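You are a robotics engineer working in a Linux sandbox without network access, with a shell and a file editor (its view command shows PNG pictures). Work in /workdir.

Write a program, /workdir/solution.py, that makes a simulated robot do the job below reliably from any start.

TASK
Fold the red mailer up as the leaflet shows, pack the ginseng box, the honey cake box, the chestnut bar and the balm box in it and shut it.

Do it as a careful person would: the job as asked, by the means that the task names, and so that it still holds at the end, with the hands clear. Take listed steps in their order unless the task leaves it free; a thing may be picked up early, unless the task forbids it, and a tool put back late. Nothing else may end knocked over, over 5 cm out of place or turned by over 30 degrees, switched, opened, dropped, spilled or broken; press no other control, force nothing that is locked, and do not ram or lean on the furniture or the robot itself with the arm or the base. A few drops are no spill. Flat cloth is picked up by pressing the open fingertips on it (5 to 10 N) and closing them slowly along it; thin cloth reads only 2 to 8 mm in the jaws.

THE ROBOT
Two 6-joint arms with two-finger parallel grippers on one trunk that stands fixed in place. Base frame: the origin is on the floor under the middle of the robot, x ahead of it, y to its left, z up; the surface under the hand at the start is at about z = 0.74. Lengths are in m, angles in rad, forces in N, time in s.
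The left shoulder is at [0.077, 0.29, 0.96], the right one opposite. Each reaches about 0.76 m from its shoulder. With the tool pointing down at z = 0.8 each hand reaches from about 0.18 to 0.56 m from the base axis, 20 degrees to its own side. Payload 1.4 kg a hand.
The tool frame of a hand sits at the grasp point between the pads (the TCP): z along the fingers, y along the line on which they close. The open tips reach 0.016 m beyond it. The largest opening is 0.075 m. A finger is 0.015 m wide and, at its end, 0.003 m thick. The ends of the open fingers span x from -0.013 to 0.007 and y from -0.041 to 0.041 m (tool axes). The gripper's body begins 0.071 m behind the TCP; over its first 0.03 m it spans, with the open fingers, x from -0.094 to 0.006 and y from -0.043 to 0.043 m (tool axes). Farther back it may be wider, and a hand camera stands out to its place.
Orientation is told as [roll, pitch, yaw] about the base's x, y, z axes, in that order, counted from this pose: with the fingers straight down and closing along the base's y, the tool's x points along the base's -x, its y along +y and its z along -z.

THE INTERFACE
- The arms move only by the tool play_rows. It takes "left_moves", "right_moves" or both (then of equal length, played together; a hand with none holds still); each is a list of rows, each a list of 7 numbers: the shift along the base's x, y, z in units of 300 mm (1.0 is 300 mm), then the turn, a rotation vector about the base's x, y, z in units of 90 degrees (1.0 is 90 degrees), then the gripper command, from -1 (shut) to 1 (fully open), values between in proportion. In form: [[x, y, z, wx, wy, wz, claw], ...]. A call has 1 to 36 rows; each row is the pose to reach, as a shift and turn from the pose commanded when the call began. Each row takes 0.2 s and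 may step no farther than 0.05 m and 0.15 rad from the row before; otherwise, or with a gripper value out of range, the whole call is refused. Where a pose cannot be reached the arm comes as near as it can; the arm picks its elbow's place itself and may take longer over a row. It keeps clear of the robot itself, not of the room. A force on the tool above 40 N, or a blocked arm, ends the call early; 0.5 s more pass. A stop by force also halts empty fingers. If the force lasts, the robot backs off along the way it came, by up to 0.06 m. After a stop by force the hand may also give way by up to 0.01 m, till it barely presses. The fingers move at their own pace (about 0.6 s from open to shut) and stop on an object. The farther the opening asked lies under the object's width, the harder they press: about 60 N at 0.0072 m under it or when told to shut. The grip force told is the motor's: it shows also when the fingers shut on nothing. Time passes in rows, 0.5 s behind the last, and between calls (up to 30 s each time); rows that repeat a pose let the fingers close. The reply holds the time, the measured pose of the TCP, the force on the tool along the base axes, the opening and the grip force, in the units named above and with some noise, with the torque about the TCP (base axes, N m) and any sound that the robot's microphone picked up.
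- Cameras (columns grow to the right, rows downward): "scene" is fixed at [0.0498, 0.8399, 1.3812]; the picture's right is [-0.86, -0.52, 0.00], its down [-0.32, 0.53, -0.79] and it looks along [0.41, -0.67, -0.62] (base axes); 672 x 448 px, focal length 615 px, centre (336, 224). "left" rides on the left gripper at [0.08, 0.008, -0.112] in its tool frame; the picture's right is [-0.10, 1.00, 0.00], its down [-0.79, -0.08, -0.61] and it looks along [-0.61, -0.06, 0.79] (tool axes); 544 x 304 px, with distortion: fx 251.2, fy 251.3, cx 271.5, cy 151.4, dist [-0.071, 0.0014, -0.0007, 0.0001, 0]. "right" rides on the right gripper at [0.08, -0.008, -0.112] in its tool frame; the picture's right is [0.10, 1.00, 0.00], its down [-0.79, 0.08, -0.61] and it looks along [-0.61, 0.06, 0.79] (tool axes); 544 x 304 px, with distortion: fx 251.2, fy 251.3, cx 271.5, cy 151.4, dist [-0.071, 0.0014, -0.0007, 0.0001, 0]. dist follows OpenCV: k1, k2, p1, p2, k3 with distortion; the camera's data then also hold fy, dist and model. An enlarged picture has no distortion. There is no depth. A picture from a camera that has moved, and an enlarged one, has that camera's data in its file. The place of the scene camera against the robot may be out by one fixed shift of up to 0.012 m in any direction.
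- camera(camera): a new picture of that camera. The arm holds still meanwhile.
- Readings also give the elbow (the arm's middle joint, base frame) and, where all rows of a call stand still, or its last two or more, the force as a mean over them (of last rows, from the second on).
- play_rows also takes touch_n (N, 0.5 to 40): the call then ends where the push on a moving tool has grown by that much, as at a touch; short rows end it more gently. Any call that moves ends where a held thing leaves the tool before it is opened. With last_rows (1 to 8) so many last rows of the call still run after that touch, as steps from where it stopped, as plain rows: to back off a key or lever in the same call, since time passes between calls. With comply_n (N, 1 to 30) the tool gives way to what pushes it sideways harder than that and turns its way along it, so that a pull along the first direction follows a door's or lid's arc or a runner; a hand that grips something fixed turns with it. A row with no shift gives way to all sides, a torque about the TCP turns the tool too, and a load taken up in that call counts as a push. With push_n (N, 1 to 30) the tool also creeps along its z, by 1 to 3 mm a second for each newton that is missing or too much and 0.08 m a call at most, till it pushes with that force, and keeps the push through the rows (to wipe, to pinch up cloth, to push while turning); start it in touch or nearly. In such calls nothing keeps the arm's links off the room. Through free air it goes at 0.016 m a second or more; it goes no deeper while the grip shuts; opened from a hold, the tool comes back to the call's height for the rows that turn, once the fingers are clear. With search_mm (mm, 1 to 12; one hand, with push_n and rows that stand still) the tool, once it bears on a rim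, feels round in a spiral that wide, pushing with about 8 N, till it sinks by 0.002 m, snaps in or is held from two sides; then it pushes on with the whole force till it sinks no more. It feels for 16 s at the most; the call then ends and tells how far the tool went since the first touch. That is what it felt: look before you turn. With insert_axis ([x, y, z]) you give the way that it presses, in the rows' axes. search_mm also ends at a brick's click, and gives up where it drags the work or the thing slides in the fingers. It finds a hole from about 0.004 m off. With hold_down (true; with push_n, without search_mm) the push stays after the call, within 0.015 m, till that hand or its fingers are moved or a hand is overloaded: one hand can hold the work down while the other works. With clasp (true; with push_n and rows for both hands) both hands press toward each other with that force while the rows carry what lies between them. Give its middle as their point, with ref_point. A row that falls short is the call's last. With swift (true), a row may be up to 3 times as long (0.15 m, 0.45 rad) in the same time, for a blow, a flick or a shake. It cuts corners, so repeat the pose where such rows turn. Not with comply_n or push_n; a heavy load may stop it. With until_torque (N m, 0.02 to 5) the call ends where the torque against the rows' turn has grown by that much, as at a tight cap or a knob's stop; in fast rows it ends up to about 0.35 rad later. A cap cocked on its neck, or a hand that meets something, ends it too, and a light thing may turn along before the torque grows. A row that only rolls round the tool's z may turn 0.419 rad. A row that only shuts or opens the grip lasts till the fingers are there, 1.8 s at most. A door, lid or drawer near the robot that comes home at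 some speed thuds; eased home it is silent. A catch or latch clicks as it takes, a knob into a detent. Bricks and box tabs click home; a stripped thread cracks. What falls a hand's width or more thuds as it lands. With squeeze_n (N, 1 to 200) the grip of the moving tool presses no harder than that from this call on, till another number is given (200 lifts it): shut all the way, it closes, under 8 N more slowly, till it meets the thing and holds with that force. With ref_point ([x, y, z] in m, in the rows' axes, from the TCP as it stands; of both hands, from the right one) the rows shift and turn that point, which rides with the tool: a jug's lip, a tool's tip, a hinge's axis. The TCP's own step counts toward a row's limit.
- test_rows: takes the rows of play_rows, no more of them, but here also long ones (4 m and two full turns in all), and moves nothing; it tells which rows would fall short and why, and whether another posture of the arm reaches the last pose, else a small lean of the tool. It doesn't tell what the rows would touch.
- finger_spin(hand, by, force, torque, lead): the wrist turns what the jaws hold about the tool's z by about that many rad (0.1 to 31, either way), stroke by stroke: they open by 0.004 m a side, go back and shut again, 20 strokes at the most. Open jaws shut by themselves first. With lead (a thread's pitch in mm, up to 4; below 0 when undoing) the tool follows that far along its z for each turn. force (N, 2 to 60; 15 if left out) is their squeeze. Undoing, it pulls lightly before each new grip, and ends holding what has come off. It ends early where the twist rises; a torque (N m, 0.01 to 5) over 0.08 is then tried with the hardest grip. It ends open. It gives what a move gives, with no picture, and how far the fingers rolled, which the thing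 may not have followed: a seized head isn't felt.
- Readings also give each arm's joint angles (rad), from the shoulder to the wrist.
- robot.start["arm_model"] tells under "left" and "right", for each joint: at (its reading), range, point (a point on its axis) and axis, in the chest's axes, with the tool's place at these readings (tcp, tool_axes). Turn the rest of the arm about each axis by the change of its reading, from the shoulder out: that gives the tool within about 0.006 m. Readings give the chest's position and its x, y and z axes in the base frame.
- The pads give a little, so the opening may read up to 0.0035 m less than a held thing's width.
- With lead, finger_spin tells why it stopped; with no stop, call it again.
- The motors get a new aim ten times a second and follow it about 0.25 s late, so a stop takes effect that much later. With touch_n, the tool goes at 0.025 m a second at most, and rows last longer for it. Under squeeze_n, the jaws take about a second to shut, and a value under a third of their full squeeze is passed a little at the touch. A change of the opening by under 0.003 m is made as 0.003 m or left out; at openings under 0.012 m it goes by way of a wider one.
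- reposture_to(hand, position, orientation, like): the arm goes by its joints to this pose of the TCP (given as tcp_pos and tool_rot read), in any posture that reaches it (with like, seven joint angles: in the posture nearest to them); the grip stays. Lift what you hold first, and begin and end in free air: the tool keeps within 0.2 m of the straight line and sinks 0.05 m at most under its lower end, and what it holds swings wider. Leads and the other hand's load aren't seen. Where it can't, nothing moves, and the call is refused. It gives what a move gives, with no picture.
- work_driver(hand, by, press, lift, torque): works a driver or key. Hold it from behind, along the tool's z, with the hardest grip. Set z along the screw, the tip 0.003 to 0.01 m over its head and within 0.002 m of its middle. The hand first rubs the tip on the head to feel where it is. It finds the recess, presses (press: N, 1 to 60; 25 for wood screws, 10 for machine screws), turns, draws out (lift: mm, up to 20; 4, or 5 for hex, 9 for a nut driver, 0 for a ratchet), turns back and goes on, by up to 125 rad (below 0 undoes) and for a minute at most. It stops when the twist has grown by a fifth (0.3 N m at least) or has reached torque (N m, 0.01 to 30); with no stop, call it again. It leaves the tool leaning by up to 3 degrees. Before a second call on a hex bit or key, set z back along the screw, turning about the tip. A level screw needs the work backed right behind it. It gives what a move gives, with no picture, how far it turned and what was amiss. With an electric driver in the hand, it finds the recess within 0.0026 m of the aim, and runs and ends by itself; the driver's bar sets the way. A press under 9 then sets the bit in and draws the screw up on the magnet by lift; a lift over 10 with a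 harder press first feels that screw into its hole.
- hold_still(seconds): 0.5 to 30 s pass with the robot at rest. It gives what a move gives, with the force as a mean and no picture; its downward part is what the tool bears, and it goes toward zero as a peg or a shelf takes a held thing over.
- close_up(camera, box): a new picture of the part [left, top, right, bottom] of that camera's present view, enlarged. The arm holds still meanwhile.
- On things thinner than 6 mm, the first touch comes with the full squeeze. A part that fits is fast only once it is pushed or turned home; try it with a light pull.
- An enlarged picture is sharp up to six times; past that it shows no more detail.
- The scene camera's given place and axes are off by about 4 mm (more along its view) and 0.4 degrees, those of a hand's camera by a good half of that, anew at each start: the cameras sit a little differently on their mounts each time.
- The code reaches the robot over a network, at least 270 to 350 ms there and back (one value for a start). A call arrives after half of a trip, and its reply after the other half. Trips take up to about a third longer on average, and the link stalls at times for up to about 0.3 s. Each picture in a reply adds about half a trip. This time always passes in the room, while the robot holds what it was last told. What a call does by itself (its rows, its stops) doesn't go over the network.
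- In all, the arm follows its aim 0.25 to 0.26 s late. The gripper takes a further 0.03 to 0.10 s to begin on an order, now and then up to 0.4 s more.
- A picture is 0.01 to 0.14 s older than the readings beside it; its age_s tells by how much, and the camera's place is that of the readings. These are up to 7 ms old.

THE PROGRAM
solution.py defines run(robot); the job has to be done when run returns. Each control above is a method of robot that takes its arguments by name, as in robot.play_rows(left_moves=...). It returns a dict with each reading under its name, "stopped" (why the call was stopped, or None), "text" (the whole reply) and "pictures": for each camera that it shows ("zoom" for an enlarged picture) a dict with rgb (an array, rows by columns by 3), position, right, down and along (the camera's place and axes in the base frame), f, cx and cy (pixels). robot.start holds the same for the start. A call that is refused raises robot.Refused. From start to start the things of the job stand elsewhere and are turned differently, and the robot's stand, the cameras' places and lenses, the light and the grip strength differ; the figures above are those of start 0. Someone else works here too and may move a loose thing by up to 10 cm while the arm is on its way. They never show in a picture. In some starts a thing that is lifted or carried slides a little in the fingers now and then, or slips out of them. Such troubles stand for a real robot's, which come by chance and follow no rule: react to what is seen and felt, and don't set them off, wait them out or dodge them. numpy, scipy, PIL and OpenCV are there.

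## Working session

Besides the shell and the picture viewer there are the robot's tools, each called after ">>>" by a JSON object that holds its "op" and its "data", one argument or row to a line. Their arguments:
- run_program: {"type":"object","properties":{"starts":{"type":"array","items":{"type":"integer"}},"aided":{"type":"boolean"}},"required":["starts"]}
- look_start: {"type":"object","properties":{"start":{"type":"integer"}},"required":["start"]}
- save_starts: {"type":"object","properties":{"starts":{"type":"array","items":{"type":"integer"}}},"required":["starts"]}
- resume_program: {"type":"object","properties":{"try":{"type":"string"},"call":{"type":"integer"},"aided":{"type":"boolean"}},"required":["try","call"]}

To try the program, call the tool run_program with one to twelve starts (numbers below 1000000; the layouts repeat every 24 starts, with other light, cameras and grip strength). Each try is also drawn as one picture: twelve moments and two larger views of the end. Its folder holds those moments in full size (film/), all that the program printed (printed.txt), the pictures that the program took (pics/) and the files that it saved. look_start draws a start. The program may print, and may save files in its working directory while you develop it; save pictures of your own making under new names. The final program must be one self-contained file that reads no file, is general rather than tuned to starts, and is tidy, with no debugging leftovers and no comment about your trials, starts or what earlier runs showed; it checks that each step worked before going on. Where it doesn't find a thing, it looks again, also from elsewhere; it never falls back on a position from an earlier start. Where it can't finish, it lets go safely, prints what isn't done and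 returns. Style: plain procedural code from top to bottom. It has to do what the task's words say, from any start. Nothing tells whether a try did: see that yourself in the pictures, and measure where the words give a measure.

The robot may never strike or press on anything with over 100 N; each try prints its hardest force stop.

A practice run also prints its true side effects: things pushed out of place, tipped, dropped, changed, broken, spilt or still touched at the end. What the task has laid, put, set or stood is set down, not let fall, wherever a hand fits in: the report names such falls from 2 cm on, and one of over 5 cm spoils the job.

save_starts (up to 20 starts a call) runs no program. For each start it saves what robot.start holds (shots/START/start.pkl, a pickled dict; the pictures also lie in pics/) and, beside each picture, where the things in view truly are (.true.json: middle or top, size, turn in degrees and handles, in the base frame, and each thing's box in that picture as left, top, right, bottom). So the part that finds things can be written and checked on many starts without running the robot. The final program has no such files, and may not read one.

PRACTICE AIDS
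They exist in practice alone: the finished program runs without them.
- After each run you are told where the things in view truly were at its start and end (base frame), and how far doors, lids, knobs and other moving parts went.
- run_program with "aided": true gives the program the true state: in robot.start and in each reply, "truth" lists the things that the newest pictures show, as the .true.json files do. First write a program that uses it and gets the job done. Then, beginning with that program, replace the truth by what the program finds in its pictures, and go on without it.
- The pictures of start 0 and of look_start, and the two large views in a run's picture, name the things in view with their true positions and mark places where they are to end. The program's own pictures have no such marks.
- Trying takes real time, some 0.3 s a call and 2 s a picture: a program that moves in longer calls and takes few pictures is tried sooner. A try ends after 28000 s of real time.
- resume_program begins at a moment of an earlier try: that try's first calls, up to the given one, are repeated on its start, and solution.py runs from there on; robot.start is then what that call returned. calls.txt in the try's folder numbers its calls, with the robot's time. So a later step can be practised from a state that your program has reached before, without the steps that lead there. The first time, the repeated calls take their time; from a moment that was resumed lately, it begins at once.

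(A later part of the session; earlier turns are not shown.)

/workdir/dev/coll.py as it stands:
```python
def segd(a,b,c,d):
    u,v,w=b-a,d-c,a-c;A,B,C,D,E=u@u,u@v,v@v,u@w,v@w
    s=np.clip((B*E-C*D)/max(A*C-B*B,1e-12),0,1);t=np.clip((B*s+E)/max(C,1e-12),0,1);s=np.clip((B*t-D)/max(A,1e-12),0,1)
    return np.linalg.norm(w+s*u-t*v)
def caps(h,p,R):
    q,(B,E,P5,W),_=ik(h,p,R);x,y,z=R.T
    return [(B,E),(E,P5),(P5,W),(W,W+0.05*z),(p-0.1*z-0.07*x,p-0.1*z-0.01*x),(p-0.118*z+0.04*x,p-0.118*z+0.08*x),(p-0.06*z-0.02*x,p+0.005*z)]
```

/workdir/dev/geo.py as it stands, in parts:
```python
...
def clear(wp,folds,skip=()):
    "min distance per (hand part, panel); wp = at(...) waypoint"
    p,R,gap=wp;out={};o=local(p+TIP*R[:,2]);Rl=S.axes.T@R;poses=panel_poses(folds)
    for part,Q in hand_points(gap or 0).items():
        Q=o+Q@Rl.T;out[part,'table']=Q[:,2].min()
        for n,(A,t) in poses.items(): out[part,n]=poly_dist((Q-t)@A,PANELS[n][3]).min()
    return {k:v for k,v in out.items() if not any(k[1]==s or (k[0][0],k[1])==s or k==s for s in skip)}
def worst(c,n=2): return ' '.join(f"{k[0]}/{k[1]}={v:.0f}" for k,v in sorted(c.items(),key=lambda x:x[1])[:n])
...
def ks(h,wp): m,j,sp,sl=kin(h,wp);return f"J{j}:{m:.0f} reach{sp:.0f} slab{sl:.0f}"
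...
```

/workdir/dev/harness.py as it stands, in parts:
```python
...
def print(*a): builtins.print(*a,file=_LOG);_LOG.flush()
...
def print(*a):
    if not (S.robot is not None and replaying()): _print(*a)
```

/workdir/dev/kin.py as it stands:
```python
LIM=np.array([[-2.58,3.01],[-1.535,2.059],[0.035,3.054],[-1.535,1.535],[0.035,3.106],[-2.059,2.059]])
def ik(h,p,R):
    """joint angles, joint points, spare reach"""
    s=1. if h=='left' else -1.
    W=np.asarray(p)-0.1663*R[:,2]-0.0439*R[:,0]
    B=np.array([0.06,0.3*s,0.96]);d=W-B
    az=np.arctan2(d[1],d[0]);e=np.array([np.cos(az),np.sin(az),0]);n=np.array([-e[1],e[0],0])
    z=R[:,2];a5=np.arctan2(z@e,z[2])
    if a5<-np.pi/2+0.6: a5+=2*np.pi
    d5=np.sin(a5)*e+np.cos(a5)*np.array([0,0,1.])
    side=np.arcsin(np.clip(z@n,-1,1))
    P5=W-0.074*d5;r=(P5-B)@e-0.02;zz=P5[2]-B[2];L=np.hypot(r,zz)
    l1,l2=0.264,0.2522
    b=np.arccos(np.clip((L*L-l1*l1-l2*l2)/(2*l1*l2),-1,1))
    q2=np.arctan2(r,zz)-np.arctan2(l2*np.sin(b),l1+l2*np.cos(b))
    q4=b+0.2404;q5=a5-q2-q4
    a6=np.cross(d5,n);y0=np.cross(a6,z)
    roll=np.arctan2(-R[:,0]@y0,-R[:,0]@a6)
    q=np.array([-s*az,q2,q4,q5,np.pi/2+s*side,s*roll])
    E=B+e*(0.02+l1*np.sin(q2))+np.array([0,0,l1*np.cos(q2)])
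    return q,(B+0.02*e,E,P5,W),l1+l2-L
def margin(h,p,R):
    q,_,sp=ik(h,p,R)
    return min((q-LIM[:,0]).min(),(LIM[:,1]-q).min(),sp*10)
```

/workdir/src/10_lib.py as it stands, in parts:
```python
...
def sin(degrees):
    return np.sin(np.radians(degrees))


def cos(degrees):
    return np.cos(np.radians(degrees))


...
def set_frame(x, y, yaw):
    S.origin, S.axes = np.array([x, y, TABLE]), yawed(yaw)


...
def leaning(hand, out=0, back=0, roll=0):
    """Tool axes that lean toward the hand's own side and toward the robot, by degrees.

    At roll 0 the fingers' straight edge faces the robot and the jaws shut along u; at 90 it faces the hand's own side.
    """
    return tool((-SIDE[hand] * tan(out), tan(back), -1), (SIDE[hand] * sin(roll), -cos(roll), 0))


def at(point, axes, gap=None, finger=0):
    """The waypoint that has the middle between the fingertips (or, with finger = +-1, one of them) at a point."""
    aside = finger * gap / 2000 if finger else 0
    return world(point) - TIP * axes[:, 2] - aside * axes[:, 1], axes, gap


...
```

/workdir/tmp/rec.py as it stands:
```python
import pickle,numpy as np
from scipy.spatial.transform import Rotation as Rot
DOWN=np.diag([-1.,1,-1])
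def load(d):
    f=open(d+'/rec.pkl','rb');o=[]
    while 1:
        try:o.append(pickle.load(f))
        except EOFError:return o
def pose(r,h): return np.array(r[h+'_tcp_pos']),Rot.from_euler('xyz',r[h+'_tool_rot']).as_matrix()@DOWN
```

```bash
cd /workdir && cat tmp/ts.py tmp/l.sh tmp/kv.py dev/geo.py; tmp/l.sh 042 | tail -60
```

```text
"""tmp/ts.py run a b [hands] : per-call angles"""
import sys; sys.path.insert(0,'/workdir/tmp')
import numpy as np,glob
from rec import load,pose
d=glob.glob('/workdir/runs/'+sys.argv[1]+'*')[0];R=load(d);a,b=int(sys.argv[2]),int(sys.argv[3]);hs=[h for h in('left','right') if h[0] in (sys.argv[4] if len(sys.argv)>4 else '')]
want=sys.argv[5].split(',') if len(sys.argv)>5 else None
m=None
for i,(n,r) in enumerate(R[:b+1]):
    t={x['name']:x for x in r.get('truth',[])};m=t.get('red mailer',m)
    if i<a: continue
    y=np.radians(m['yaw']);A=np.array([[np.cos(y),-np.sin(y),0],[np.sin(y),np.cos(y),0],[0,0,1]]);o=np.array([*m['centre'][:2],.74]);s=''
    for h in hs:
        if h+'_tcp_pos' in r:
            p,Q=pose(r,h);s+=' '+h[0]+str(np.round(A.T@(p+.016*Q[:,2]-o)*1e3).astype(int))+' F'+str(np.round(A.T@r[h+'_ft_force'],1))
    ks={''.join(w[0] for w in n.split()[2:]):x['now'] for n,x in sorted(t.items()) if 'now' in x}
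    print(i,r.get('t'),' '.join(s.split()),' '.join(f"{k}={v:.0f}" for k,v in ks.items() if (k in want if want else abs(v)>1.5)))
#!/bin/bash
# logs of the newest run (or given prefix)
cd /workdir; p=${1:-$(ls runs | tail -1 | cut -c1-3)}
for d in runs/${p}*; do echo "== $d"; cut -c1-190 $d/log.txt | grep -E "${2:-.}"; grep -A8 Traceback $d/printed.txt | tail -8; done
import sys,pickle,glob,numpy as np
from PIL import Image, ImageDraw
def km(files,cols,out,scale=1.0):
    ks=[pickle.load(open(f,'rb')) for f in files]
    ims=[Image.fromarray(k['pic']['rgb']) for k in ks]
    w=int(max(i.width for i in ims)*scale);h=int(max(i.height for i in ims)*scale)
    rows=(len(ims)+cols-1)//cols
    M=Image.new('RGB',(w*cols,h*rows))
    for n,i in enumerate(ims):
        s=min(w/i.width,h/i.height)
        i=i.resize((int(i.width*s),int(i.height*s)),Image.LANCZOS)
        ImageDraw.Draw(i).text((3,3),files[n].split('/')[-1][:-4],fill=(0,255,0))
        M.paste(i,((n%cols)*w,(n//cols)*h))
    M.save(out)
if __name__=='__main__':
    d=sorted(glob.glob('/workdir/runs/*'))[-1] if sys.argv[1]=='.' else glob.glob('/workdir/runs/'+sys.argv[1]+'*')[0]
    fs=[]
    for p in sys.argv[4:] or ['']: fs+=sorted(glob.glob(d+'/k*'+p+'*.pkl'))
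    km(fs,int(sys.argv[2]),'/workdir/tmp/m1.png',float(sys.argv[3]))
"""offline clearance checks: exec after src/*.py"""
import glob
for f in sorted(glob.glob('/workdir/src/1*.py')): exec(open(f).read())
exec(open('/workdir/dev/kin.py').read());exec(open('/workdir/dev/coll.py').read())
np.set_printoptions(precision=0,suppress=True,linewidth=200)
def _box(x,y,z,n=5):
    g=np.stack(np.meshgrid(np.linspace(*x,n),np.linspace(*y,n),np.linspace(*z,n)),-1).reshape(-1,3)
    return g
def hand_points(gap):
    "tool frame, mm, origin at the tips"
    P={}
    for k,sg in (('f+',1),('f-',-1)):
        q=[]
        for d in (0,8,16,24,32,40,48,56,64,72,80,87):
            lo=np.interp(d,(0,46,68,87),(-5.5,-48,-94,-94));th=np.interp(d,(0,27,70,87),(3,6,20,20))
            for x in np.linspace(lo,6,6): q+=[(x,sg*gap/2,-d),(x,sg*min(gap/2+th,max(43,gap/2+3+d*.05)),-d)]
        q=np.array(q);P[k]=q[q[:,2]>-20];P['s'+k[1]]=q[q[:,2]<-20]
    P['body']=_box((-94,6),(-43,43),(-117,-87),8)
    a=np.linspace(0,6.28,16);P['wrist']=np.array([(-44+38*np.cos(t),38*np.sin(t),-z) for t in a for z in np.arange(120,225,12)])
    P['cam']=np.vstack([_box((73,97),(-20,20),(-146,-122),3),_box((0,75),(-12,12),(-140,-120),6)])
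    return P
def poly_dist(Q,poly):
    poly=np.array(poly,float);a=poly;b=np.roll(poly,-1,0);e=b-a;d=Q[:,None,:2]-a[None]
    t=np.clip((d*e).sum(2)/(e*e).sum(1),0,1);edge=np.linalg.norm(d-t[...,None]*e,axis=2).min(1)
    cr=e[:,0]*d[...,1]-e[:,1]*d[...,0];inside=(cr>=0).all(1)|(cr<=0).all(1)
    return np.hypot(np.where(inside,0,edge),Q[:,2]-1.5)-1.5
def clear(wp,folds,skip=()):
    "min distance per (hand part, panel); wp = at(...) waypoint"
    p,R,gap=wp;out={};o=local(p+TIP*R[:,2]);Rl=S.axes.T@R;poses=panel_poses(folds)
    for part,Q in hand_points(gap or 0).items():
        Q=o+Q@Rl.T;out[part,'table']=Q[:,2].min()
        for n,(A,t) in poses.items(): out[part,n]=poly_dist((Q-t)@A,PANELS[n][3]).min()
    return {k:v for k,v in out.items() if not any(k[1]==s or (k[0][0],k[1])==s or k==s for s in skip)}
def worst(c,n=2): return ' '.join(f"{k[0]}/{k[1]}={v:.0f}" for k,v in sorted(c.items(),key=lambda x:x[1])[:n])
def kin(h,wp):
    "joint margin deg, spare reach mm, slab mm"
    q,_,sp=ik(h,wp[0],wp[1]);m=np.minimum(q-LIM[:,0],LIM[:,1]-q);C=caps(h,wp[0],wp[1])
    slab=min((np.hypot(max(P[0]-.161,0),max(P[2]-.876,0))-r)*1e3 for i,r in ((2,.066),(3,.044),(4,.04),(5,.018)) for P in C[i])
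    return np.degrees(m.min()),m.argmin()+1,sp*1e3,slab
def arms(l,r):
    A,B=caps('left',*l[:2]),caps('right',*r[:2]);rr=[.06,.075,.072,.046,.04,.018,.012]
    return min((segd(*A[i],*B[j])-rr[i]-rr[j]+(.03 if max(i,j)<2 else 0))*1e3 for i in range(7) for j in range(7))
def ks(h,wp): m,j,sp,sl=kin(h,wp);return f"J{j}:{m:.0f} reach{sp:.0f} slab{sl:.0f}"
def ori(lu,lv,roll):
    "lean (deg) of the hand toward +u, +v; roll: direction of straight edge, 0 = toward robot (-v), 90 = +u"
    return tool((-tan(lu),-tan(lv),-1),(sin(roll),-cos(roll),0))
def score(h,wp,F,skip,other=None,cap=25):
    m,j,sp,sl=kin(h,wp);c=min(min(v*(3 if k[0][0]=='s' and ('f',k[1]) in skip and v>0 else 1) for k,v in clear(wp,f,skip).items()) for f in (F if isinstance(F,list) else [F]))
    a=99 if other is None else arms(wp,other) if h=='left' else arms(other,wp)
    return min(c,cap,m*1.5,sp,sl,a),c,m,sp,sl,a
def search(h,cases,lus,lvs,rolls,gap=0,n=4,finger=0):
    "cases: (point,folds,skip,other)"
    out=[]
    for lu in lus:
        for lv in lvs:
            for r in rolls:
                R=ori(lu,lv,r)
                if min(kin(h,at(c[0],R,gap,finger))[0] for c in cases)<5: continue
                s=np.array([score(h,at(p,R,gap,finger),F,sk,o) for p,F,sk,o in cases]).min(0);out.append((s[0]-.002*(abs(lu)+abs(lv)),lu,lv,r,s))
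    for o in sorted(out,key=lambda x:-x[0])[:n]: print('  lu,lv,roll',o[1:4],'clear,J,reach,slab,arms',o[4][1:])
def path_search(h,cases,grid,lim=(16,16,46),gap=0,finger=0):
    G=np.array(grid);T=[]
    for p,F,sk,o in cases:
        T.append([score(h,at(p,ori(*g),gap,finger),F,sk,o)[0] if kin(h,at(p,ori(*g),gap,finger))[0]>5 else -99 for g in G])
    D=np.abs(G[:,None]-G[None]);ok=(D<=lim).all(2);cost=(D/lim).sum(2)*.3
    val=np.array(T[0],float);pen=np.zeros(len(G));back=[]
    for t in T[1:]:
        m=np.where(ok,np.minimum(val[None,:],np.array(t)[:,None])-pen[None,:]-cost,-999);j=m.argmax(1);back.append(j)
        val,pen=np.minimum(val[j],t),pen[j]+cost[np.arange(len(G)),j]
    i=(val-pen).argmax();seq=[i]
    for j in back[::-1]: seq.append(j[seq[-1]])
    for c,i,t in zip(cases,seq[::-1],T): wp=at(c[0],ori(*G[i]),gap,finger);print(' ',np.round(c[0]),G[i],round(t[i]),worst(clear(wp,c[1][-1] if isinstance(c[1],list) else c[1],c[2])),ks(h,wp))
opened #145 r[110 -16 82] lag[-5 1 4] F[ 0.5 -0.1 0.6] o36.0 fw=91 lbe=19 lfe=94 rbe=84 rfe=96 riw=56 row=78 rwt=26 |M[-8.  4.  1.] -83
   !! stopped in row 5 (right hand): the force on the tool passed its limit at 61 N (the readings are from after the stop); the commanded pose is 
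astride #147 r[102 -18 73] lag[-9 3 1] F[ 5.8 -4.1 10.7] o61.2 fw=91 lbe=19 lfe=94 rbe=109 rfe=120 riw=64 row=91 rwt=23 |M[-9.  4.  1.] -83
   !! stopped in row 5 (right hand): the force on the tool passed its limit at 50 N (the readings are from after the stop); the commanded pose is 
deep #148 r[101 -18 72] lag[0 0 0] F[ 3.4 -4.1 15.7] o56.9 fw=91 lbe=19 lfe=94 rbe=109 rfe=124 riw=65 row=91 rwt=23 |M[-9.  5.  2.] -83
touched #150 r[ 89 -16 72] lag[-0 -0 -0] F[ 0.9 -0.6 4.3] o28.8 fw=91 lbe=19 lfe=94 rbe=109 rfe=100 riw=64 row=91 rwt=24 |M[-9.  5.  1.] -83
squeezed #152 r[106 -14 80] lag[-1 -1 1] F[-0.8 1.1 0.7] fw=91 lbe=19 lfe=94 rbe=78 rfe=96 riw=63 row=66 rwt=28 |M[-9.  5.  1.] -83
pressed #154 r[106 -15 75] lag[-1 -0 -2] F[ 1.3 -2.6 11.5] fw=91 lbe=19 lfe=94 rbe=77 rfe=96 riw=68 row=64 rwt=30 |M[-9.  5.  1.] -83
opened #155 r[107 -16 82] lag[-2 1 3] F[-1  0.2 -0.5] o36.0 fw=91 lbe=19 lfe=94 rbe=84 rfe=96 riw=56 row=79 rwt=26 |M[-9.  5.  1.] -83
   !! stopped in row 4 (right hand): the force on the tool passed its limit at 50 N (the readings are from after the stop); the commanded pose is 
astride #157 r[102 -18 73] lag[-9 3 1] F[ 4.3 -3.6 12.6] o61.6 fw=91 lbe=19 lfe=94 rbe=105 rfe=117 riw=66 row=91 rwt=20 |M[-9.  5.  1.] -83
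   !! stopped in row 5 (right hand): the force on the tool passed its limit at 49 N (the readings are from after the stop); the commanded pose is 
deep #158 r[101 -17 72] lag[0 0 0] F[ 4.4 -3.9 15.5] o58.0 fw=91 lbe=19 lfe=94 rbe=106 rfe=123 riw=67 row=91 rwt=21 |M[-9.  5.  1.] -83
touched #160 r[ 89 -15 72] lag[-0 -0 0] F[ 1.5 -2.2 5.1] o29.2 fw=91 lbe=19 lfe=94 rbe=106 rfe=102 riw=65 row=91 rwt=22 |M[-9.  5.  1.] -83
squeezed #162 r[105 -13 77] lag[-0 -2 -0] F[ 0.9 -0.4 1.4] fw=91 lbe=19 lfe=94 rbe=78 rfe=96 riw=68 row=65 rwt=30 |M[-9.  5.  1.] -83
pressed #164 r[105 -14 74] lag[-0 -1 -3] F[ 0.9 -1.9 8.2] fw=91 lbe=19 lfe=94 rbe=77 rfe=96 riw=69 row=64 rwt=30 |M[-9.  5.  1.] -83
opened #165 r[107 -15 83] lag[-2 -0 2] F[-0.5 0.3 1.1] o36.0 fw=91 lbe=19 lfe=94 rbe=85 rfe=96 riw=54 row=80 rwt=26 |M[-9.  5.  1.] -83
   !! stopped in row 5 (right hand): the force on the tool passed its limit at 62 N (the readings are from after the stop); the commanded pose is 
off #167 r[106 -14 109] lag[-1 -1 1] F[ 0.6 -0.1 0 ] o35.6 fw=91 lbe=19 lfe=94 rbe=81 rfe=96 riw=46 row=71 rwt=20 |M[-9.  5.  1.] -83
right #169  fw=83 lfe=94 rbe=80 rfe=96 riw=46 rlw=2 row=71 rwt=20 |M[0. 0. 1.] -83
pinched #173 r[ 66 -65 43] lag[-4 -3 -1] F[0.4 0.5 0.8] o2.5 bw=66 fw=88 lfe=94 rbe=68 rfe=96 riw=39 row=49 rwt=17 |M[-7.  2.  2.] -84
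under #175 l[-224 -31  11] lag[7 1 5] F[-3.2 -0.2 -1.1] r[ 70 -69 104] lag[-8 1 1] F[ 1.5 -0.2 0.5] o2.5 fw=66 lbe=19 lfe=94 low=2 rfe=96 riw=39 row=49 rwt=17 |M[ 2. -7. 33.] -85 tilt24
down #178 l[-225 -31  10] lag[ 0 -0 0] F[-1.1 0 -0.8] r[ 66 -68 42] lag[ 5 -3 -5] F[ 1.7 0.3 12.4] o2.5 fw=89 lfe=94 liw=8 low=10 lwt=8 rbe=68 rfe=96 riw=39 row=48 rwt=17 |M[-5.  1.  2.] -85
raised #179 l[-115 -17 108] lag[1 2 2] F[-2.8 -1.1 -0.1] fw=89 lbe=82 lfe=94 liw=7 low=79 lwt=17 rfe=96 riw=39 row=48 rwt=17 |M[-4.  2.  1.] -86
rolled #180 l[-73 -17 84] lag[ 9 2 -7] F[-4.9 -6 21 ] fw=88 lbe=104 lfe=112 liw=40 low=91 lwt=33 rfe=96 riw=39 row=48 rwt=17 |M[-4.  2.  1.] -86
astride #181 l[-103 -19  83] lag[10 4 -9] F[-5.7 -4.9 24.2] o60.8 fw=88 lbe=106 lfe=130 liw=47 low=91 lwt=30 rfe=96 riw=39 row=48 rwt=17 |M[-4.  2.  1.] -86
   !! stopped in row 4 (left hand): the force on the tool passed its limit at 46 N (the readings are from after the stop); the commanded pose is n
deep #182 l[-104 -19  83] lag[0 0 0] F[-3.5 -3.8 18.3] o60.1 fw=88 lbe=106 lfe=121 liw=50 low=91 lwt=29 rfe=96 riw=39 row=48 rwt=17 |M[-4.  2.  1.] -86
touched #184 l[-99 -17 86] lag[-0 0 -0] F[0.7 0.8 3.5] o29.2 fw=89 lbe=97 lfe=94 liw=48 low=83 lwt=34 rfe=96 riw=39 row=48 rwt=17 |M[-4.  2.  1.] -86
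squeezed #186 l[-106 -17  92] lag[1 2 2] F[0.3 1.2 1 ] fw=89 lbe=80 lfe=94 liw=37 low=72 lwt=32 rfe=96 riw=39 row=48 rwt=17 |M[-4.  2.  1.] -86
pressed #188 l[-110 -19  83] lag[5 4 2] F[-1.1 0  3 ] fw=89 lbe=84 lfe=94 liw=32 low=80 lwt=28 rfe=96 riw=39 row=48 rwt=17 |M[-4.  2.  1.] -86
opened #189 l[-111 -20  94] lag[6 5 4] F[-0.9 0.4 -1.2] o36.0 fw=89 lbe=90 lfe=94 liw=29 low=87 lwt=23 rfe=96 riw=39 row=47 rwt=17 |M[-4.  2.  2.] -86
   !! stopped in row 5 (left hand): the force on the tool passed its limit at 66 N (the readings are from after the stop); the commanded pose is n
   !! stopped in row 5 (left hand): the force on the tool passed its limit at 43 N (the readings are from after the stop); the commanded pose is n
astride #191 l[-116 -20  84] lag[0 0 0] F[-2.4 -2.7 15.8] o62.3 fw=89 lbe=97 lfe=100 liw=63 low=91 lwt=16 rfe=96 riw=39 row=46 rwt=17 |M[-4.  2.  2.] -86
   !! stopped in row 5 (left hand): the force on the tool passed its limit at 46 N (the readings are from after the stop); the commanded pose is n
deep #192 l[-114 -20  83] lag[0 0 0] F[-2.9 -2.5 18.3] o58.7 fw=89 lbe=99 lfe=101 liw=64 low=91 lwt=17 rfe=96 riw=39 row=46 rwt=17 |M[-4.  2.  2.] -86
touched #194 l[-103 -18  83] lag[ 0 -0 0] F[-0.9 -1  5.1] o28.8 fw=89 lbe=95 lfe=94 liw=58 low=88 lwt=23 rfe=96 riw=39 row=46 rwt=17 |M[-4.  2.  1.] -86
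squeezed #196 l[-109 -16 102] lag[4 1 3] F[ 0  0.4 -0.4] fw=89 lbe=78 lfe=94 liw=40 low=68 lwt=22 rfe=96 riw=39 row=46 rwt=17 |M[-4.  2.  1.] -86
pressed #198 l[-109 -16  83] lag[4 1 0] F[-0.2 -0.4 2.6] fw=89 lbe=78 lfe=94 liw=58 low=67 lwt=33 rfe=96 riw=39 row=46 rwt=17 |M[-4.  2.  1.] -86
opened #199 l[-110 -17  92] lag[5 2 3] F[-0.7 -0  0.4] o36.0 fw=89 lbe=86 lfe=94 liw=45 low=82 lwt=26 rfe=96 riw=39 row=46 rwt=17 |M[-4.  2.  1.] -86
   !! stopped in row 5 (left hand): the force on the tool passed its limit at 46 N (the readings are from after the stop); the commanded pose is n
astride #201 l[-108 -20  75] lag[15 5 -1] F[-7.4 -6 29.4] o60.8 fw=88 lbe=103 lfe=122 liw=68 low=91 lwt=18 rfe=96 riw=39 row=45 rwt=17 |M[-4.  2.  1.] -86
   !! stopped in row 3 (left hand): the force on the tool passed its limit at 46 N (the readings are from after the stop); the commanded pose is n
deep #202 l[-108 -19  80] lag[0 0 0] F[-1.3 -2 17.1] o60.5 fw=88 lbe=104 lfe=113 liw=64 low=91 lwt=21 rfe=96 riw=39 row=45 rwt=17 |M[-4.  2.  1.] -86
touched #204 l[-94 -17 80] lag[ 0 -0 -0] F[-1.3 -2.2 5.3] o29.2 fw=89 lbe=104 lfe=97 liw=61 low=91 lwt=24 rfe=96 riw=39 row=45 rwt=17 |M[-4.  2.  1.] -86
squeezed #206 l[-108 -16  88] lag[3 1 2] F[-1.2 -1.6 1.4] o8.6 fw=89 lbe=81 lfe=94 liw=52 low=72 lwt=29 rfe=96 riw=39 row=45 rwt=17 |M[-4.  2.  1.] -86
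pressed #208 l[-108 -15  80] lag[ 3 -0 0] F[-0.5 -0.7 6 ] o1.1 fw=89 lbe=78 lfe=94 liw=62 low=67 lwt=34 rfe=96 riw=39 row=45 rwt=17 |M[-4.  2.  1.] -86
opened #209 l[-111 -16  90] lag[6 1 3] F[ 0.3 -0.4 -0.3] o36.0 fw=89 lbe=85 lfe=94 liw=49 low=80 lwt=28 rfe=96 riw=39 row=45 rwt=17 |M[-4.  2.  1.] -86
   !! stopped in row 5 (left hand): the force on the tool passed its limit at 53 N (the readings are from after the stop); the commanded pose is n
astride #211 l[-107 -20  77] lag[14 5 -3] F[-7.3 -5.2 27.2] o61.6 fw=88 lbe=104 lfe=118 liw=67 low=91 lwt=19 rfe=96 riw=39 row=45 rwt=17 |M[-4.  2.  1.] -86
   !! stopped in row 3 (left hand): the force on the tool passed its limit at 48 N (the readings are from after the stop); the commanded pose is n
deep #212 l[-106 -19  80] lag[0 0 0] F[-3.2 -2.2 16.5] o58.0 fw=88 lbe=104 lfe=113 liw=66 low=91 lwt=21 rfe=96 riw=39 row=45 rwt=17 |M[-4.  3.  2.] -86
touched #214 l[-93 -16 80] lag[ 0 -0 -0] F[-1.1 -1.4 4.6] o28.8 fw=88 lbe=105 lfe=98 liw=62 low=91 lwt=24 rfe=96 riw=39 row=45 rwt=17 |M[-4.  3.  1.] -86
squeezed #216 l[-107 -15  83] lag[ 2 -0 2] F[0.1 0.9 2.7] fw=88 lbe=78 lfe=94 liw=61 low=66 lwt=33 rfe=96 riw=39 row=45 rwt=17 |M[-4.  3.  1.] -86
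pressed #218 l[-108 -15  80] lag[ 3 -0 -1] F[-1.7 -2.4 7.3] fw=88 lbe=77 lfe=94 liw=63 low=65 lwt=35 rfe=96 riw=39 row=45 rwt=17 |M[-4.  3.  1.] -86
opened #219 l[-109 -16  89] lag[4 1 3] F[-1.1 -0.4 1.3] o36.0 fw=88 lbe=85 lfe=94 liw=49 low=81 lwt=28 rfe=96 riw=39 row=45 rwt=17 |M[-4.  3.  2.] -86
   !! stopped in row 5 (left hand): the force on the tool passed its limit at 57 N (the readings are from after the stop); the commanded pose is n
off #221 l[-109 -17 102] lag[4 2 8] F[ 0.4 0.1 -0.1] o36.4 fw=88 lbe=83 lfe=94 liw=44 low=77 lwt=23 rfe=96 riw=39 row=45 rwt=17 |M[-4.  3.  1.] -86
left #224  fw=83 lbe=83 lfe=94 liw=45 low=75 lwt=24 rfe=96 riw=39 row=45 rwt=17 |M[-3.  3.  1.] -85
```

```bash
cd /workdir && python3 tmp/ts.py 042_start9 74 84 l; ls runs/042_start9 runs/042_start9/film
```

```text
74 190.2 l[-207 2 111] F[-0.4 -0.6 0.8] bw=81 fw=82 lbe=-9 rbe=-9
75 192.0 l[-207 2 111] F[-0.2 0.4 -0.5] bw=81 fw=82 lbe=-9 rbe=-9
76 193.6 l[-207 2 111] F[-0.3 0.3 0.2] bw=81 fw=82 lbe=-9 rbe=-9
77 195.0 l[-207 2 111] F[ 1. -1.1 0.2] bw=81 fw=82 lbe=-9 rbe=-9
78 197.1 l[-148 94 21] F[ 1.2 -1.5 1.1] bw=81 fw=82 lbe=-9 rbe=-9
79 201.8 l[-93 10 22] F[ 0. 0.3 -0.6] bw=85 fw=82 lbe=20 rbe=-9
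80 203.0 l[-79 18 22] F[0.2 1.7 0.4] bw=85 fw=82 lbe=20 rbe=-9
81 204.2 l[-72 30 23] F[-0.7 0.2 0.7] bw=85 fw=82 lbe=20 rbe=-9
82 205.3 l[-71 31 23] F[-0.9 -0.8 -0.1] bw=85 fw=82 lbe=20 rbe=-9
83 214.1 l[-71 31 23] F[-0.5 0.1 0.4] bw=85 fw=82 lbe=20 rbe=-9
84 216.9 l[-140 12 21] F[-0.1 -0.9 0.2] bw=85 fw=82 lbe=20 rbe=-9
runs/042_start9:
calls.txt
film
film.png
k001_walls.pkl
k002_ears.pkl
k003_squeezed.pkl
k004_squeezed.pkl
k005_squeezed.pkl
k006_squeezed.pkl
k007_squeezed.pkl
k008_squeezed.pkl
k009_squeezed.pkl
k010_squeezed.pkl
k011_left.pkl
log.txt
pics
printed.txt
rec.idx
rec.pkl
solution.py

runs/042_start9/film:
00_168s.png
01_180s.png
02_202s.png
03_214s.png
04_238s.png
05_266s.png
06_299s.png
07_333s.png
08_371s.png
09_392s.png
10_437s.png
11_480s.png
```

```bash
cd /workdir && python3 tmp/kv.py 042 2 1.0 walls ears && python3 -c "
import json
for t in json.load(open('shots/9/pics/000_scene.true.json')): print(t)
" | cut -c1-420 | head -30; ls shots/9/pics
```

```text
time_s
things
000_left.json
000_left.png
000_left.true.json
000_right.json
000_right.png
000_right.true.json
000_scene.json
000_scene.png
000_scene.true.json
```

View /workdir/tmp/m1.png

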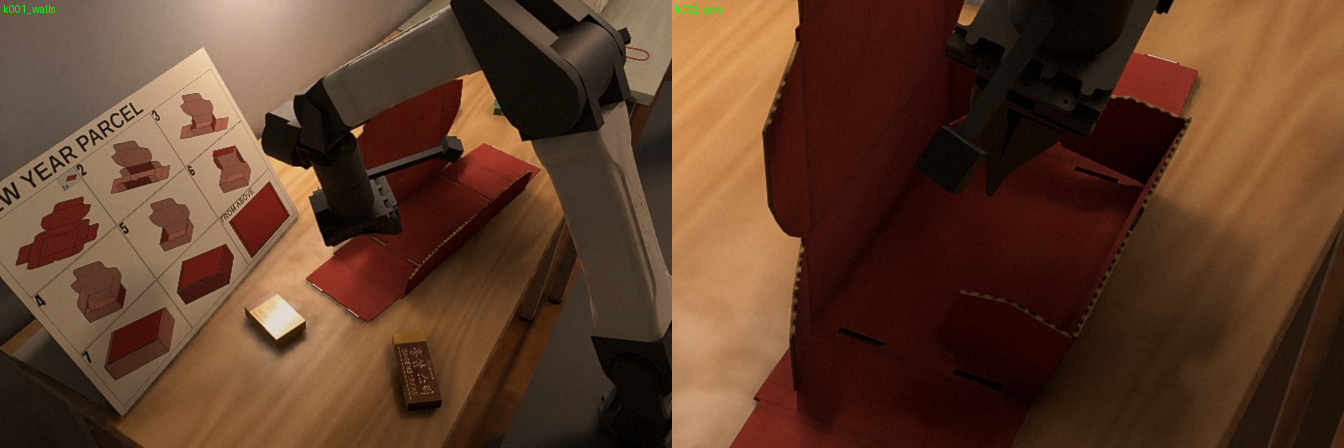

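```bash
cd /workdir && tmp/l.sh 042 | head -32; python3 - <<'E'
import json
d=json.load(open('/workdir/shots/9/pics/000_scene.true.json'))
for t in d['things']: print(str(t)[:330])
E
python3 - <<'E'
import sys; sys.path.insert(0,'/workdir/tmp')
from rec import load,pose
R=load('/workdir/runs/042_start9')
for i in range(66,90):
    n,r=R[i]; t={x['name']:x for x in r.get('truth',[])}
    m=t.get('red mailer'); print(i,n,m and (m['centre'],m['yaw'],m.get('tilt')))
E
```

```text
== runs/042_start9
resumed (np.float64(0.00020000000000003348), '/workdir/runs/041_start9/rec.idx', 65)
walls #66  lbe=-9 lwt=1 rlw=1 |M[0. 0. 1.] -101
shifted #72  fw=82 rlw=1 |M[0. 0. 1.] -86
behind #78 l[-148  94  21] lag[ 0 -2 -0] F[ 1.2 -1.5 1.1] bw=81 fw=82 lbe=-9 rbe=-9 |M[0. 0. 1.] -86
120 #79 l[-88 23 22] lag[ 0 -0 -1] F[ 0  0.3 -0.6] bw=85 fw=82 lbe=20 rbe=-9 |M[4. 7. 1.] -90
ear #82 l[-64 42 23] lag[ 0 -0 -2] F[-1 -0.7 -0.1] bw=85 fw=82 lbe=20 rbe=-9 |M[4. 7. 1.] -90
rest #84 l[-134  29  21] lag[-0 -0 0] F[-0.2 -0.9 0.2] bw=85 fw=82 lbe=20 rbe=-9 |M[4. 7. 1.] -90
behind #85 l[-146 -93  21] lag[ 0 -1 0] F[-1.2 -0.5 1.2] bw=85 fw=82 rbe=-9 |M[4. 7. 1.] -90
120 #86 l[-90 -21 20] lag[ 2 -1 1] F[0.2 0.8 1 ] bw=85 fw=80 lbe=20 lfe=111 rbe=-9 |M[4. 7. 1.] -90
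ear #89 l[-63 -43 21] lag[ 2 -2 -0] F[-0.5 -0.6 0.7] bw=83 fw=76 lbe=20 lfe=158 rbe=-9 |M[4. 7. 1.] -90
rest #91 l[-134 -30  19] lag[-1 2 2] F[-0.7 1.5 -0.1] bw=83 fw=76 lbe=20 lfe=94 rbe=-9 |M[4. 7. 1.] -90
behind #98 r[146 92 23] lag[ 1 -0 -2] F[-0.6 -1.8 1.2] fw=76 lbe=20 lfe=94 rbe=-8 rlw=1 |M[0. 0. 1.] -90
120 #99 r[87 21 20] lag[0 2 1] F[-0.9 0.9 -0.2] fw=76 lbe=20 lfe=94 rbe=27 |M[-5.  7.  1.] -86
ear #102 r[63 43 21] lag[ 0 -1 -0] F[ 0.2 -0.2 0.5] bw=84 fw=76 lbe=20 lfe=94 rbe=27 |M[-5.  7.  1.] -86
rest #104 r[135 30 21] lag[-1 -2 -0] F[-0.2 -0.9 0.6] fw=76 lbe=20 lfe=94 rbe=27 |M[-5.  7.  1.] -86
behind #105 r[146 -93 21] lag[-0 -1 -0] F[-0.4 -0.2 1.4] bw=84 fw=76 lbe=20 lfe=94 |M[-5.  7.  1.] -86
120 #106 r[ 89 -21 19] lag[-2 -1 2] F[ 0.4 -0.5 1 ] bw=84 fw=79 lbe=20 lfe=94 rbe=27 rfe=119 |M[-5.  7.  1.] -86
ear #109 r[ 63 -43 21] lag[-1 -2 -0] F[ 0.7 0.9 -0.8] bw=84 fw=75 lbe=20 lfe=94 rbe=27 rfe=161 |M[-5.  7.  1.] -86
rest #111 r[135 -28 21] lag[-0 -0 -0] F[-0.2 0.7 -0.8] fw=75 lbe=20 lfe=94 rbe=27 rfe=96 |M[-4.  7.  1.] -86
ears #114  fw=75 lbe=20 lfe=94 llw=7 rbe=27 rfe=96 rlw=2 |M[-4.  7.  1.] -86
pinched #118 l[-62 -66 40] lag[ 0 -2 2] F[-0.5 -0.1 -0.3] o2.5 bw=82 fw=92 lbe=20 lfe=94 llw=7 |M[-4.  2.  2.] -84
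under #120 l[-62 -66 104] lag[ 0 -2 1] F[ 0.6 0.8 -0.6] o2.5 r[217 -32 13] lag[-0 2 3] F[ 1.3 1.3 -0.8] fw=64 lbe=20 lfe=94 rbe=27 rfe=96 |M[-4. -6. 33.] -84 tilt28
down #124 l[-65 -70 39] lag[-13 -12 -6] F[ 2.1 1.3 10.8] o2.5 r[218 -31 12] lag[-0 0 0] F[-0.8 0.8 -1.7] fw=92 lbe=20 lfe=94 rbe=27 rfe=96 riw=5 row=9 rwt=6 |M[-5.  1.  2.] -84
raised #125 r[117 -17 112] lag[-2 2 -2] F[ 1.5 -0.8 -0.9] fw=92 lbe=20 lfe=94 rbe=80 rfe=96 riw=8 row=77 rwt=12 |M[-7.  3.  1.] -83
rolled #126 r[ 69 -15 82] lag[-5 -0 -5] F[ 3 -3.2 9.9] fw=91 lbe=20 lfe=94 rbe=102 rfe=103 riw=43 row=91 rwt=29 |M[-7.  3.  1.] -83
astride #127 r[ 98 -16 79] lag[-5 1 -5] F[ 3.6 -3.3 9.8] o61.9 fw=91 lbe=20 lfe=94 rbe=103 rfe=116 riw=50 row=91 rwt=27 |M[-8.  4.  1.] -83
   !! stopped in row 5 (right hand): the force on the tool passed its limit at 46 N (the readings are from after the stop); the commanded pose is 
deep #128 r[ 96 -15 76] lag[0 0 0] F[ 5.4 -4.7 17 ] o56.5 fw=91 lbe=20 lfe=94 rbe=104 rfe=134 riw=57 row=92 rwt=23 |M[-8.  4.  1.] -83
touched #130 r[ 84 -13 76] lag[-0 -0 -0] F[ 2 -1.9 5.1] o28.4 fw=91 lbe=20 lfe=94 rbe=105 rfe=108 riw=56 row=91 rwt=24 |M[-8.  4.  1.] -83
squeezed #132 r[105 -11 84] lag[ 0 -4 1] F[-0.3 0.2 1.9] fw=91 lbe=20 lfe=94 rbe=75 rfe=96 riw=54 row=64 rwt=33 |M[-8.  4.  1.] -83
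pressed #134 r[104 -12 80] lag[ 1 -3 -4] F[ 0.4 -4.1 13.1] fw=91 lbe=20 lfe=94 rbe=75 rfe=96 riw=60 row=63 rwt=33 |M[-8.  4.  1.] -83
{'name': 'red mailer', 'centre': [0.415, -0.005, 0.741], 'size': [0.216, 0.133, 0.003], 'yaw': -101.0, 'tilt': 0, 'foot_top_z': [0.74, 0.743], 'box': [358, 170, 501, 267]}
{'name': 'ginseng box', 'centre': [0.297, 0.29, 0.749], 'size': [0.105, 0.042, 0.018], 'yaw': 129.0, 'tilt': 0, 'foot_top_z': [0.74, 0.758], 'box': [392, 331, 443, 411]}
{'name': 'red mailer inside', 'top': [0.419, -0.006, 0.743], 'size': [0.172, 0.106], 'yaw': -101.0}
{'name': 'honey cake box', 'centre': [0.5, 0.316, 0.749], 'size': [0.075, 0.05, 0.018], 'yaw': 163.0, 'tilt': 0, 'foot_top_z': [0.74, 0.758], 'box': [244, 290, 306, 348]}
{'name': 'chestnut bar', 'centre': [0.397, -0.38, 0.748], 'size': [0.1, 0.034, 0.017], 'yaw': -159.0, 'tilt': 0, 'foot_top_z': [0.74, 0.757], 'box': [493, 99, 545, 120]}
{'name': 'balm box', 'centre': [0.519, -0.28, 0.749], 'size': [0.085, 0.036, 0.018], 'yaw': -86.0, 'tilt': 0, 'foot_top_z': [0.74, 0.758], 'box': [438, 99, 459, 115]}
{'name': 'red mailer left front ear', 'centre': [0.345, 0.145, 0.741], 'handles': [[0.354, 0.169, 0.741]], 'moves': 'turns', 'axis': [0.98, -0.19, 0.0], 'pivot': [0.338, 0.116, 0.741], 'now': -0.0, 'shut_open': [90.0, 0.0], 'box': [403, 267, 459, 305]}
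{'name': 'red mailer left wall top', 'centre': [0.448, 0.166, 0.741], 'moves': 'turns', 'axis': [0.98, -0.19, 0.0], 'pivot': [0.447, 0.163, 0.741], 'now': 0.0, 'shut_open': [90.0, 0.0], 'box': [330, 247, 396, 291]}
{'name': 'red mailer left outer wall', 'centre': [0.441, 0.132, 0.741], 'moves': 'turns', 'axis': [0.98, -0.19, 0.0], 'pivot': [0.435, 0.101, 0.741], 'now': 0.0, 'shut_open': [90.0, 0.0], 'box': [330, 226, 424, 291]}
{'name': 'red mailer left inner wall', 'centre': [0.454, 0.2, 0.741], 'handles': [[0.459, 0.223, 0.741]], 'moves': 'turns', 'axis': [0.98, -0.19, 0.0], 'pivot': [0.449, 0.17, 0.741], 'now': 0.0, 'shut_open': [90.0, 0.0], 'box': [303, 249, 394, 315]}
{'name': 'red mailer right front ear', 'centre': [0.295, -0.12, 0.741], 'handles': [[0.294, -0.144, 0.741]], 'moves': 'turns', 'axis': [-0.98, 0.19, 0.0], 'pivot': [0.298, -0.09, 0.741], 'now': -0.0, 'shut_open': [90.0, 0.0], 'box': [501, 184, 541, 216]}
{'name': 'red mailer right wall top', 'centre': [0.382, -0.177, 0.741], 'moves': 'turns', 'axis': [-0.98, 0.19, 0.0], 'pivot': [0.383, -0.174, 0.741], 'now': 0.0, 'shut_open': [90.0, 0.0], 'box': [458, 151, 520, 181]}
{'name': 'red mailer right outer wall', 'centre': [0.389, -0.143, 0.741], 'moves': 'turns', 'axis': [-0.98, 0.19, 0.0], 'pivot': [0.395, -0.112, 0.741], 'now': 0.0, 'shut_open': [90.0, 0.0], 'box': [446, 151, 520, 199]}
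{'name': 'red mailer right inner wall', 'centre': [0.376, -0.211, 0.741], 'handles': [[0.371, -0.234, 0.741]], 'moves': 'turns', 'axis': [-0.98, 0.19, 0.0], 'pivot': [0.382, -0.18, 0.741], 'now': 0.0, 'shut_open': [90.0, 0.0], 'box': [460, 138, 536, 179]}
{'name': 'red mailer front wall', 'centre': [0.319, 0.013, 0.741], 'moves': 'turns', 'axis': [0.19, 0.98, 0.0], 'pivot': [0.35, 0.007, 0.741], 'now': 0.0, 'shut_open': [90.0, 0.0], 'box': [425, 200, 532, 287]}
{'name': 'red mailer left back ear', 'centre': [0.535, 0.109, 0.741], 'handles': [[0.536, 0.134, 0.741]], 'moves': 'turns', 'axis': [0.98, -0.19, 0.0], 'pivot': [0.532, 0.079, 0.741], 'now': 0.0, 'shut_open': [90.0, 0.0], 'box': [312, 209, 357, 244]}
66 camera ([0.402, 0.006, 0.741], -101.0, 0)
67 play_rows ([0.402, 0.006, 0.741], -101.0, 0)
68 play_rows ([0.402, 0.006, 0.741], -101.0, 0)
69 play_rows ([0.402, 0.009, 0.741], -99.0, 0)
70 play_rows ([0.382, 0.002, 0.742], -86.0, 0)
71 play_rows ([0.382, 0.002, 0.741], -86.0, 0)
72 play_rows ([0.382, 0.002, 0.741], -86.0, 0)
73 play_rows ([0.382, 0.002, 0.741], -86.0, 0)
74 play_rows ([0.382, 0.002, 0.741], -86.0, 0)
75 play_rows ([0.382, 0.002, 0.741], -86.0, 0)
76 play_rows ([0.382, 0.002, 0.741], -86.0, 0)
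77 play_rows ([0.382, 0.002, 0.741], -86.0, 0)
78 play_rows ([0.382, 0.002, 0.741], -86.0, 0)
79 play_rows ([0.389, -0.002, 0.741], -90.0, 0)
80 play_rows ([0.389, -0.002, 0.741], -90.0, 0)
81 play_rows ([0.389, -0.002, 0.741], -90.0, 0)
82 play_rows ([0.389, -0.002, 0.741], -90.0, 0)
83 hold_still ([0.389, -0.002, 0.741], -90.0, 0)
84 play_rows ([0.389, -0.002, 0.741], -90.0, 0)
85 play_rows ([0.389, -0.002, 0.741], -90.0, 0)
86 play_rows ([0.389, -0.002, 0.741], -90.0, 0)
87 play_rows ([0.389, -0.002, 0.741], -90.0, 0)
88 play_rows ([0.389, -0.002, 0.741], -90.0, 0)
89 play_rows ([0.389, -0.002, 0.741], -90.0, 0)
```

```bash
cd /workdir && diff <(sed -n '/^def tuck_ears/,/^def /p' runs/041_start9/solution.py) <(sed -n '/^def tuck_ears/,/^def /p' runs/042_start9/solution.py); tmp/l.sh 041 | head -24; cat tmp/t.py | head -40
```

```text
33c33
< def roll_side(hand):
---
> def front_grip(hand, z, gap=None):
== runs/041_start9
resumed (np.float64(0.00020000000000003348), '/workdir/runs/039_start9/rec.idx', 65)
walls #66  lbe=-9 lwt=1 rlw=1 |M[0. 0. 1.] -101
   !! left hand out of reach, approached as far as the arm can: row 3 (row 3: joint 4 at its end (1 is at the shoulder); short by 0.01 m and 0.017 rad)
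behind #71 l[-193  76  72] lag[0 0 0] F[ 1.5 -2.7 0.1] bw=86 fw=82 lbe=-9 lwt=1 rbe=-9 |M[0. 0. 1.] -101
   !! left hand out of reach, approached as far as the arm can: row 4 (row 4: joint 4 at its end (1 is at the shoulder); short by 0.009 m and 0.035 rad)
120 #72 l[-177  76  50] lag[0 0 0] F[-0.4 0.2 0.1] bw=86 fw=82 lbe=-9 lwt=1 rbe=-9 |M[0. 0. 1.] -101
   !! stopped in row 12 (right hand): the force on the tool passed its limit at 40 N (the readings are from after the stop); the commanded pose is
ear #73 l[-116  54  44] lag[0 0 0] F[-0  0.2 0 ] bw=101 fw=81 lbe=-13 llw=47 rbe=-9 |M[32.  0.  2.] -97
rest #75 l[-132  25  20] lag[-2 4 1] F[ 0.3 -1.2 -0.6] bw=85 fw=81 lbe=-12 llw=49 |M[39.  0.  1.] -97
behind #76 l[-142 -96  21] lag[-4 2 0] F[-0.2 -1.1 0.1] bw=85 fw=81 rbe=-9 |M[38.  0.  1.] -97
120 #77 l[-85 -26 20] lag[-2 3 1] F[-0.2 -1.4 0 ] bw=85 fw=81 lbe=-12 llw=49 |M[38.  0.  1.] -97
ear #80 l[-64 -43 20] lag[-2 3 1] F[-0.3 0.8 0.5] bw=85 fw=81 lbe=-12 rbe=-9 |M[38.  0.  1.] -97
rest #82 l[-132 -33  20] lag[-3 4 1] F[ 1.4 0.9 -0.2] bw=85 fw=81 lbe=-12 rbe=-9 |M[37.  1.  1.] -97
behind #90 r[149 93 21] lag[-2 -1 0] F[-0.1 -0.5 0.7] lbe=-12 rbe=-9 rlw=1 |M[0. 0. 1.] -97
120 #91 r[90 20 20] lag[-2 2 1] F[-0.1 1.3 -0.8] lbe=-12 rbe=112 |M[0. 0. 2.] -97
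ear #94 r[64 44 21] lag[-1 1 0] F[ 1.1 -1.3 1 ] bw=78 lbe=-12 rbe=147 rlw=1 |M[0. 0. 2.] -97
rest #96 r[134 29 21] lag[-0 -1 -0] F[-0.4 -2  0.4] lbe=-12 rbe=88 |M[0. 0. 2.] -97
behind #97 r[147 -94 21] lag[-1 -0 0] F[-0.4 -0.5 1 ] lbe=-12 llw=49 |M[0. 0. 2.] -97
120 #98 r[ 89 -21 19] lag[-2 -1 2] F[ 0.2 -1  0.9] fw=80 lbe=-12 rbe=88 rfe=113 |M[0. 0. 1.] -97
ear #101 r[ 63 -43 20] lag[ 0 -2 1] F[0.2 0.1 0.5] fw=76 lbe=-12 rbe=88 rfe=151 |M[-1. -0.  1.] -97
rest #103 r[134 -29 21] lag[-0 1 -0] F[-0.3 0.8 -0.5] lbe=-12 rbe=88 rfe=90 |M[-1. -0.  1.] -97
ears #106  lbe=-12 llw=49 rbe=88 rfe=90 rlw=1 |M[-1. -0.  1.] -97
exec(open('/workdir/dev/geo.py').read())
import itertools,sys
set_frame(.385,0,-98)
hand=sys.argv[1];sd=SIDE[hand];end=int(sys.argv[2]);name=hand+(' back ear' if end>0 else ' front ear')
B=at((-55*sd,-5,3),leaning(OTHER[hand],20,12,90),0)
def ear(w,phi,r=48,z=21,off=7): return (sd*(105.5+r*cos(phi)+off*sin(phi)),w*(67.5-r*sin(phi)+off*cos(phi)),z)
ori=lambda o,b,r: leaning(hand,o,b,r)
def Fs(f): return [{'front':w,'back':w,name:max(f,0),**({hand+' back ear':88} if end<0 else {})} for w in (90,)]
sk=[('f',name),('f','back' if end>0 else 'front'),('f','table'),('f','base'),('f',hand+' outer'),('f',hand+' top'),('f',hand+' inner')]
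if end>0: grid=list(itertools.product((25,38,50,60),(-12,0,14,28),range(-30,121,30)))
else: grid=list(itertools.product((0,12,25),(-20,-10,0,10,20),(-75,-50,-25,0,30,60,90)))
path_search(hand,[(ear(end,f),Fs(f),sk,B) for f in (-20,0,35,70,100,130,158)],grid,lim=(14,15,31))
```

```bash
cd /workdir && python3 -c "
from PIL import Image
a=Image.open('runs/042_start9/film/02_202s.png');print(a.size)
b=Image.open('runs/042_start9/film/03_214s.png')
M=Image.new('RGB',(a.width*2,a.height));M.paste(a,(0,0));M.paste(b,(a.width,0));M.save('tmp/m2.png')"
```

```text
(640, 400)
```

View /workdir/tmp/m2.png

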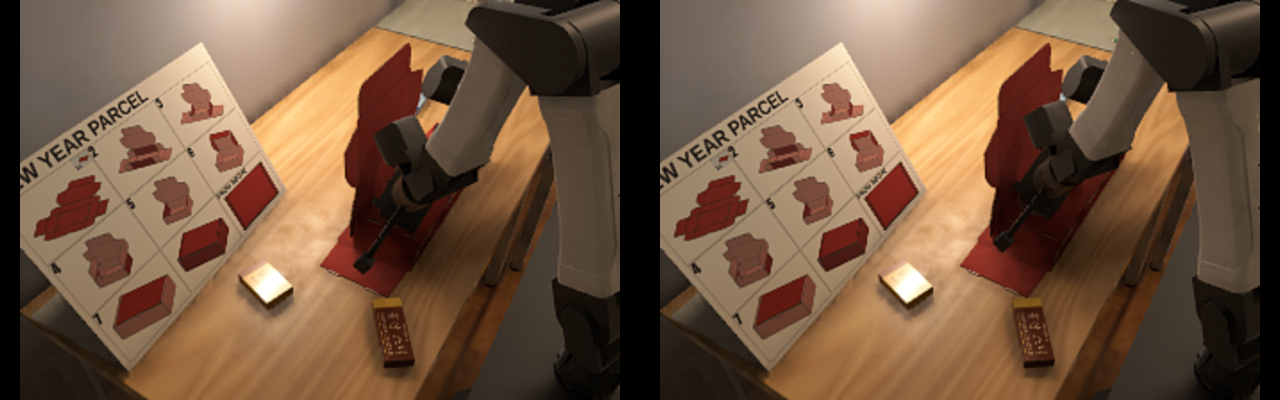

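```bash
cd /workdir && cat > tmp/t2.py <<'E'
exec(open('/workdir/dev/geo.py').read())
set_frame(.382,0,-86)
hand='left';side=-1
leans = {1: {-22: (60, 0, 35), 0: (60, -5, 35), 35: (58, 0, 45), 70: (50, 14, 70), 100: (45, 18, 85), 130: (38, 28, 90), 160: (36, 28, 90)}}
def sweep(end, angle, radius=48, z=21, behind=7):
    point = (side * (105.5 + radius * cos(angle) + behind * sin(angle)),end * (67.5 - radius * sin(angle) + behind * cos(angle)), z)
    lean = [np.interp(angle, list(leans[end]), values) for values in zip(*leans[end].values())]
    return at(point, leaning(hand, *lean), 0)
for a in range(-20,161,10):
    print(a,*[worst(clear(sweep(1,a),{'front':82,'back':w,'left back ear':max(a,0)},[('f','left back ear'),('f','table'),('f','left outer'),('f','left top'),('f','base'),('f','left inner')]),2)+' |' for w in (81,88)],ks(hand,sweep(1,a)))
E
python3 tmp/t2.py
```

```text
-20 s-/left back ear=9 s+/left back ear=12 | s-/left back ear=14 s+/left back ear=16 | J5:28 reach108 slab199
-10 s-/left back ear=3 s+/left back ear=6 | s-/left back ear=7 s+/left back ear=10 | J5:28 reach109 slab194
0 s-/left back ear=2 s+/left back ear=5 | s-/left back ear=2 s+/left back ear=5 | J5:28 reach110 slab188
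10 s-/left back ear=4 s+/left back ear=6 | s-/left back ear=4 s+/left back ear=8 | J5:29 reach124 slab179
20 s-/left back ear=6 s+/left back ear=9 | s-/left back ear=7 s+/left back ear=10 | J5:29 reach138 slab170
30 s-/left back ear=8 s+/left back ear=12 | s-/left back ear=9 s+/left back ear=13 | J5:30 reach152 slab162
40 s-/left back ear=11 s+/left back ear=14 | s-/left back ear=12 s+/left back ear=16 | J5:32 reach171 slab155
50 s-/left wing=4 s-/left back ear=13 | body/left wing=6 s-/left wing=11 | J5:35 reach197 slab152
60 s+/left wing=6 s-/left back ear=10 | s+/left wing=-1 s-/left wing=-1 | J5:39 reach223 slab153
70 s-/left back ear=4 body/left wing=5 | body/left wing=-1 s+/left wing=5 | J3:43 reach249 slab140
80 s-/left back ear=2 s+/left back ear=5 | s-/left back ear=5 body/left wing=5 | J3:40 reach262 slab127
90 s-/left back ear=3 s+/left back ear=4 | s+/left back ear=5 s-/left back ear=5 | J3:38 reach271 slab117
100 s+/left back ear=4 s-/left back ear=5 | s+/left back ear=5 s-/left back ear=6 | J3:36 reach278 slab108
110 s+/left back ear=5 s-/left back ear=7 | s+/left back ear=5 s-/left back ear=7 | J3:35 reach283 slab97
120 s+/left back ear=8 s-/left back ear=11 | s+/left back ear=7 s-/left back ear=9 | J3:34 reach286 slab89
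130 s+/left back ear=11 s-/left back ear=15 | s+/left back ear=9 s-/left back ear=11 | J3:34 reach285 slab82
140 s+/left back ear=14 s-/left back ear=18 | s+/left back ear=11 s-/left back ear=14 | J3:37 reach276 slab87
150 s+/left back ear=17 s-/left back ear=21 | s+/left back ear=12 s-/left back ear=16 | J3:39 reach266 slab93
160 s+/left back ear=19 f+/back=19 | s+/left back ear=14 f+/back=17 | J3:42 reach256 slab99
```

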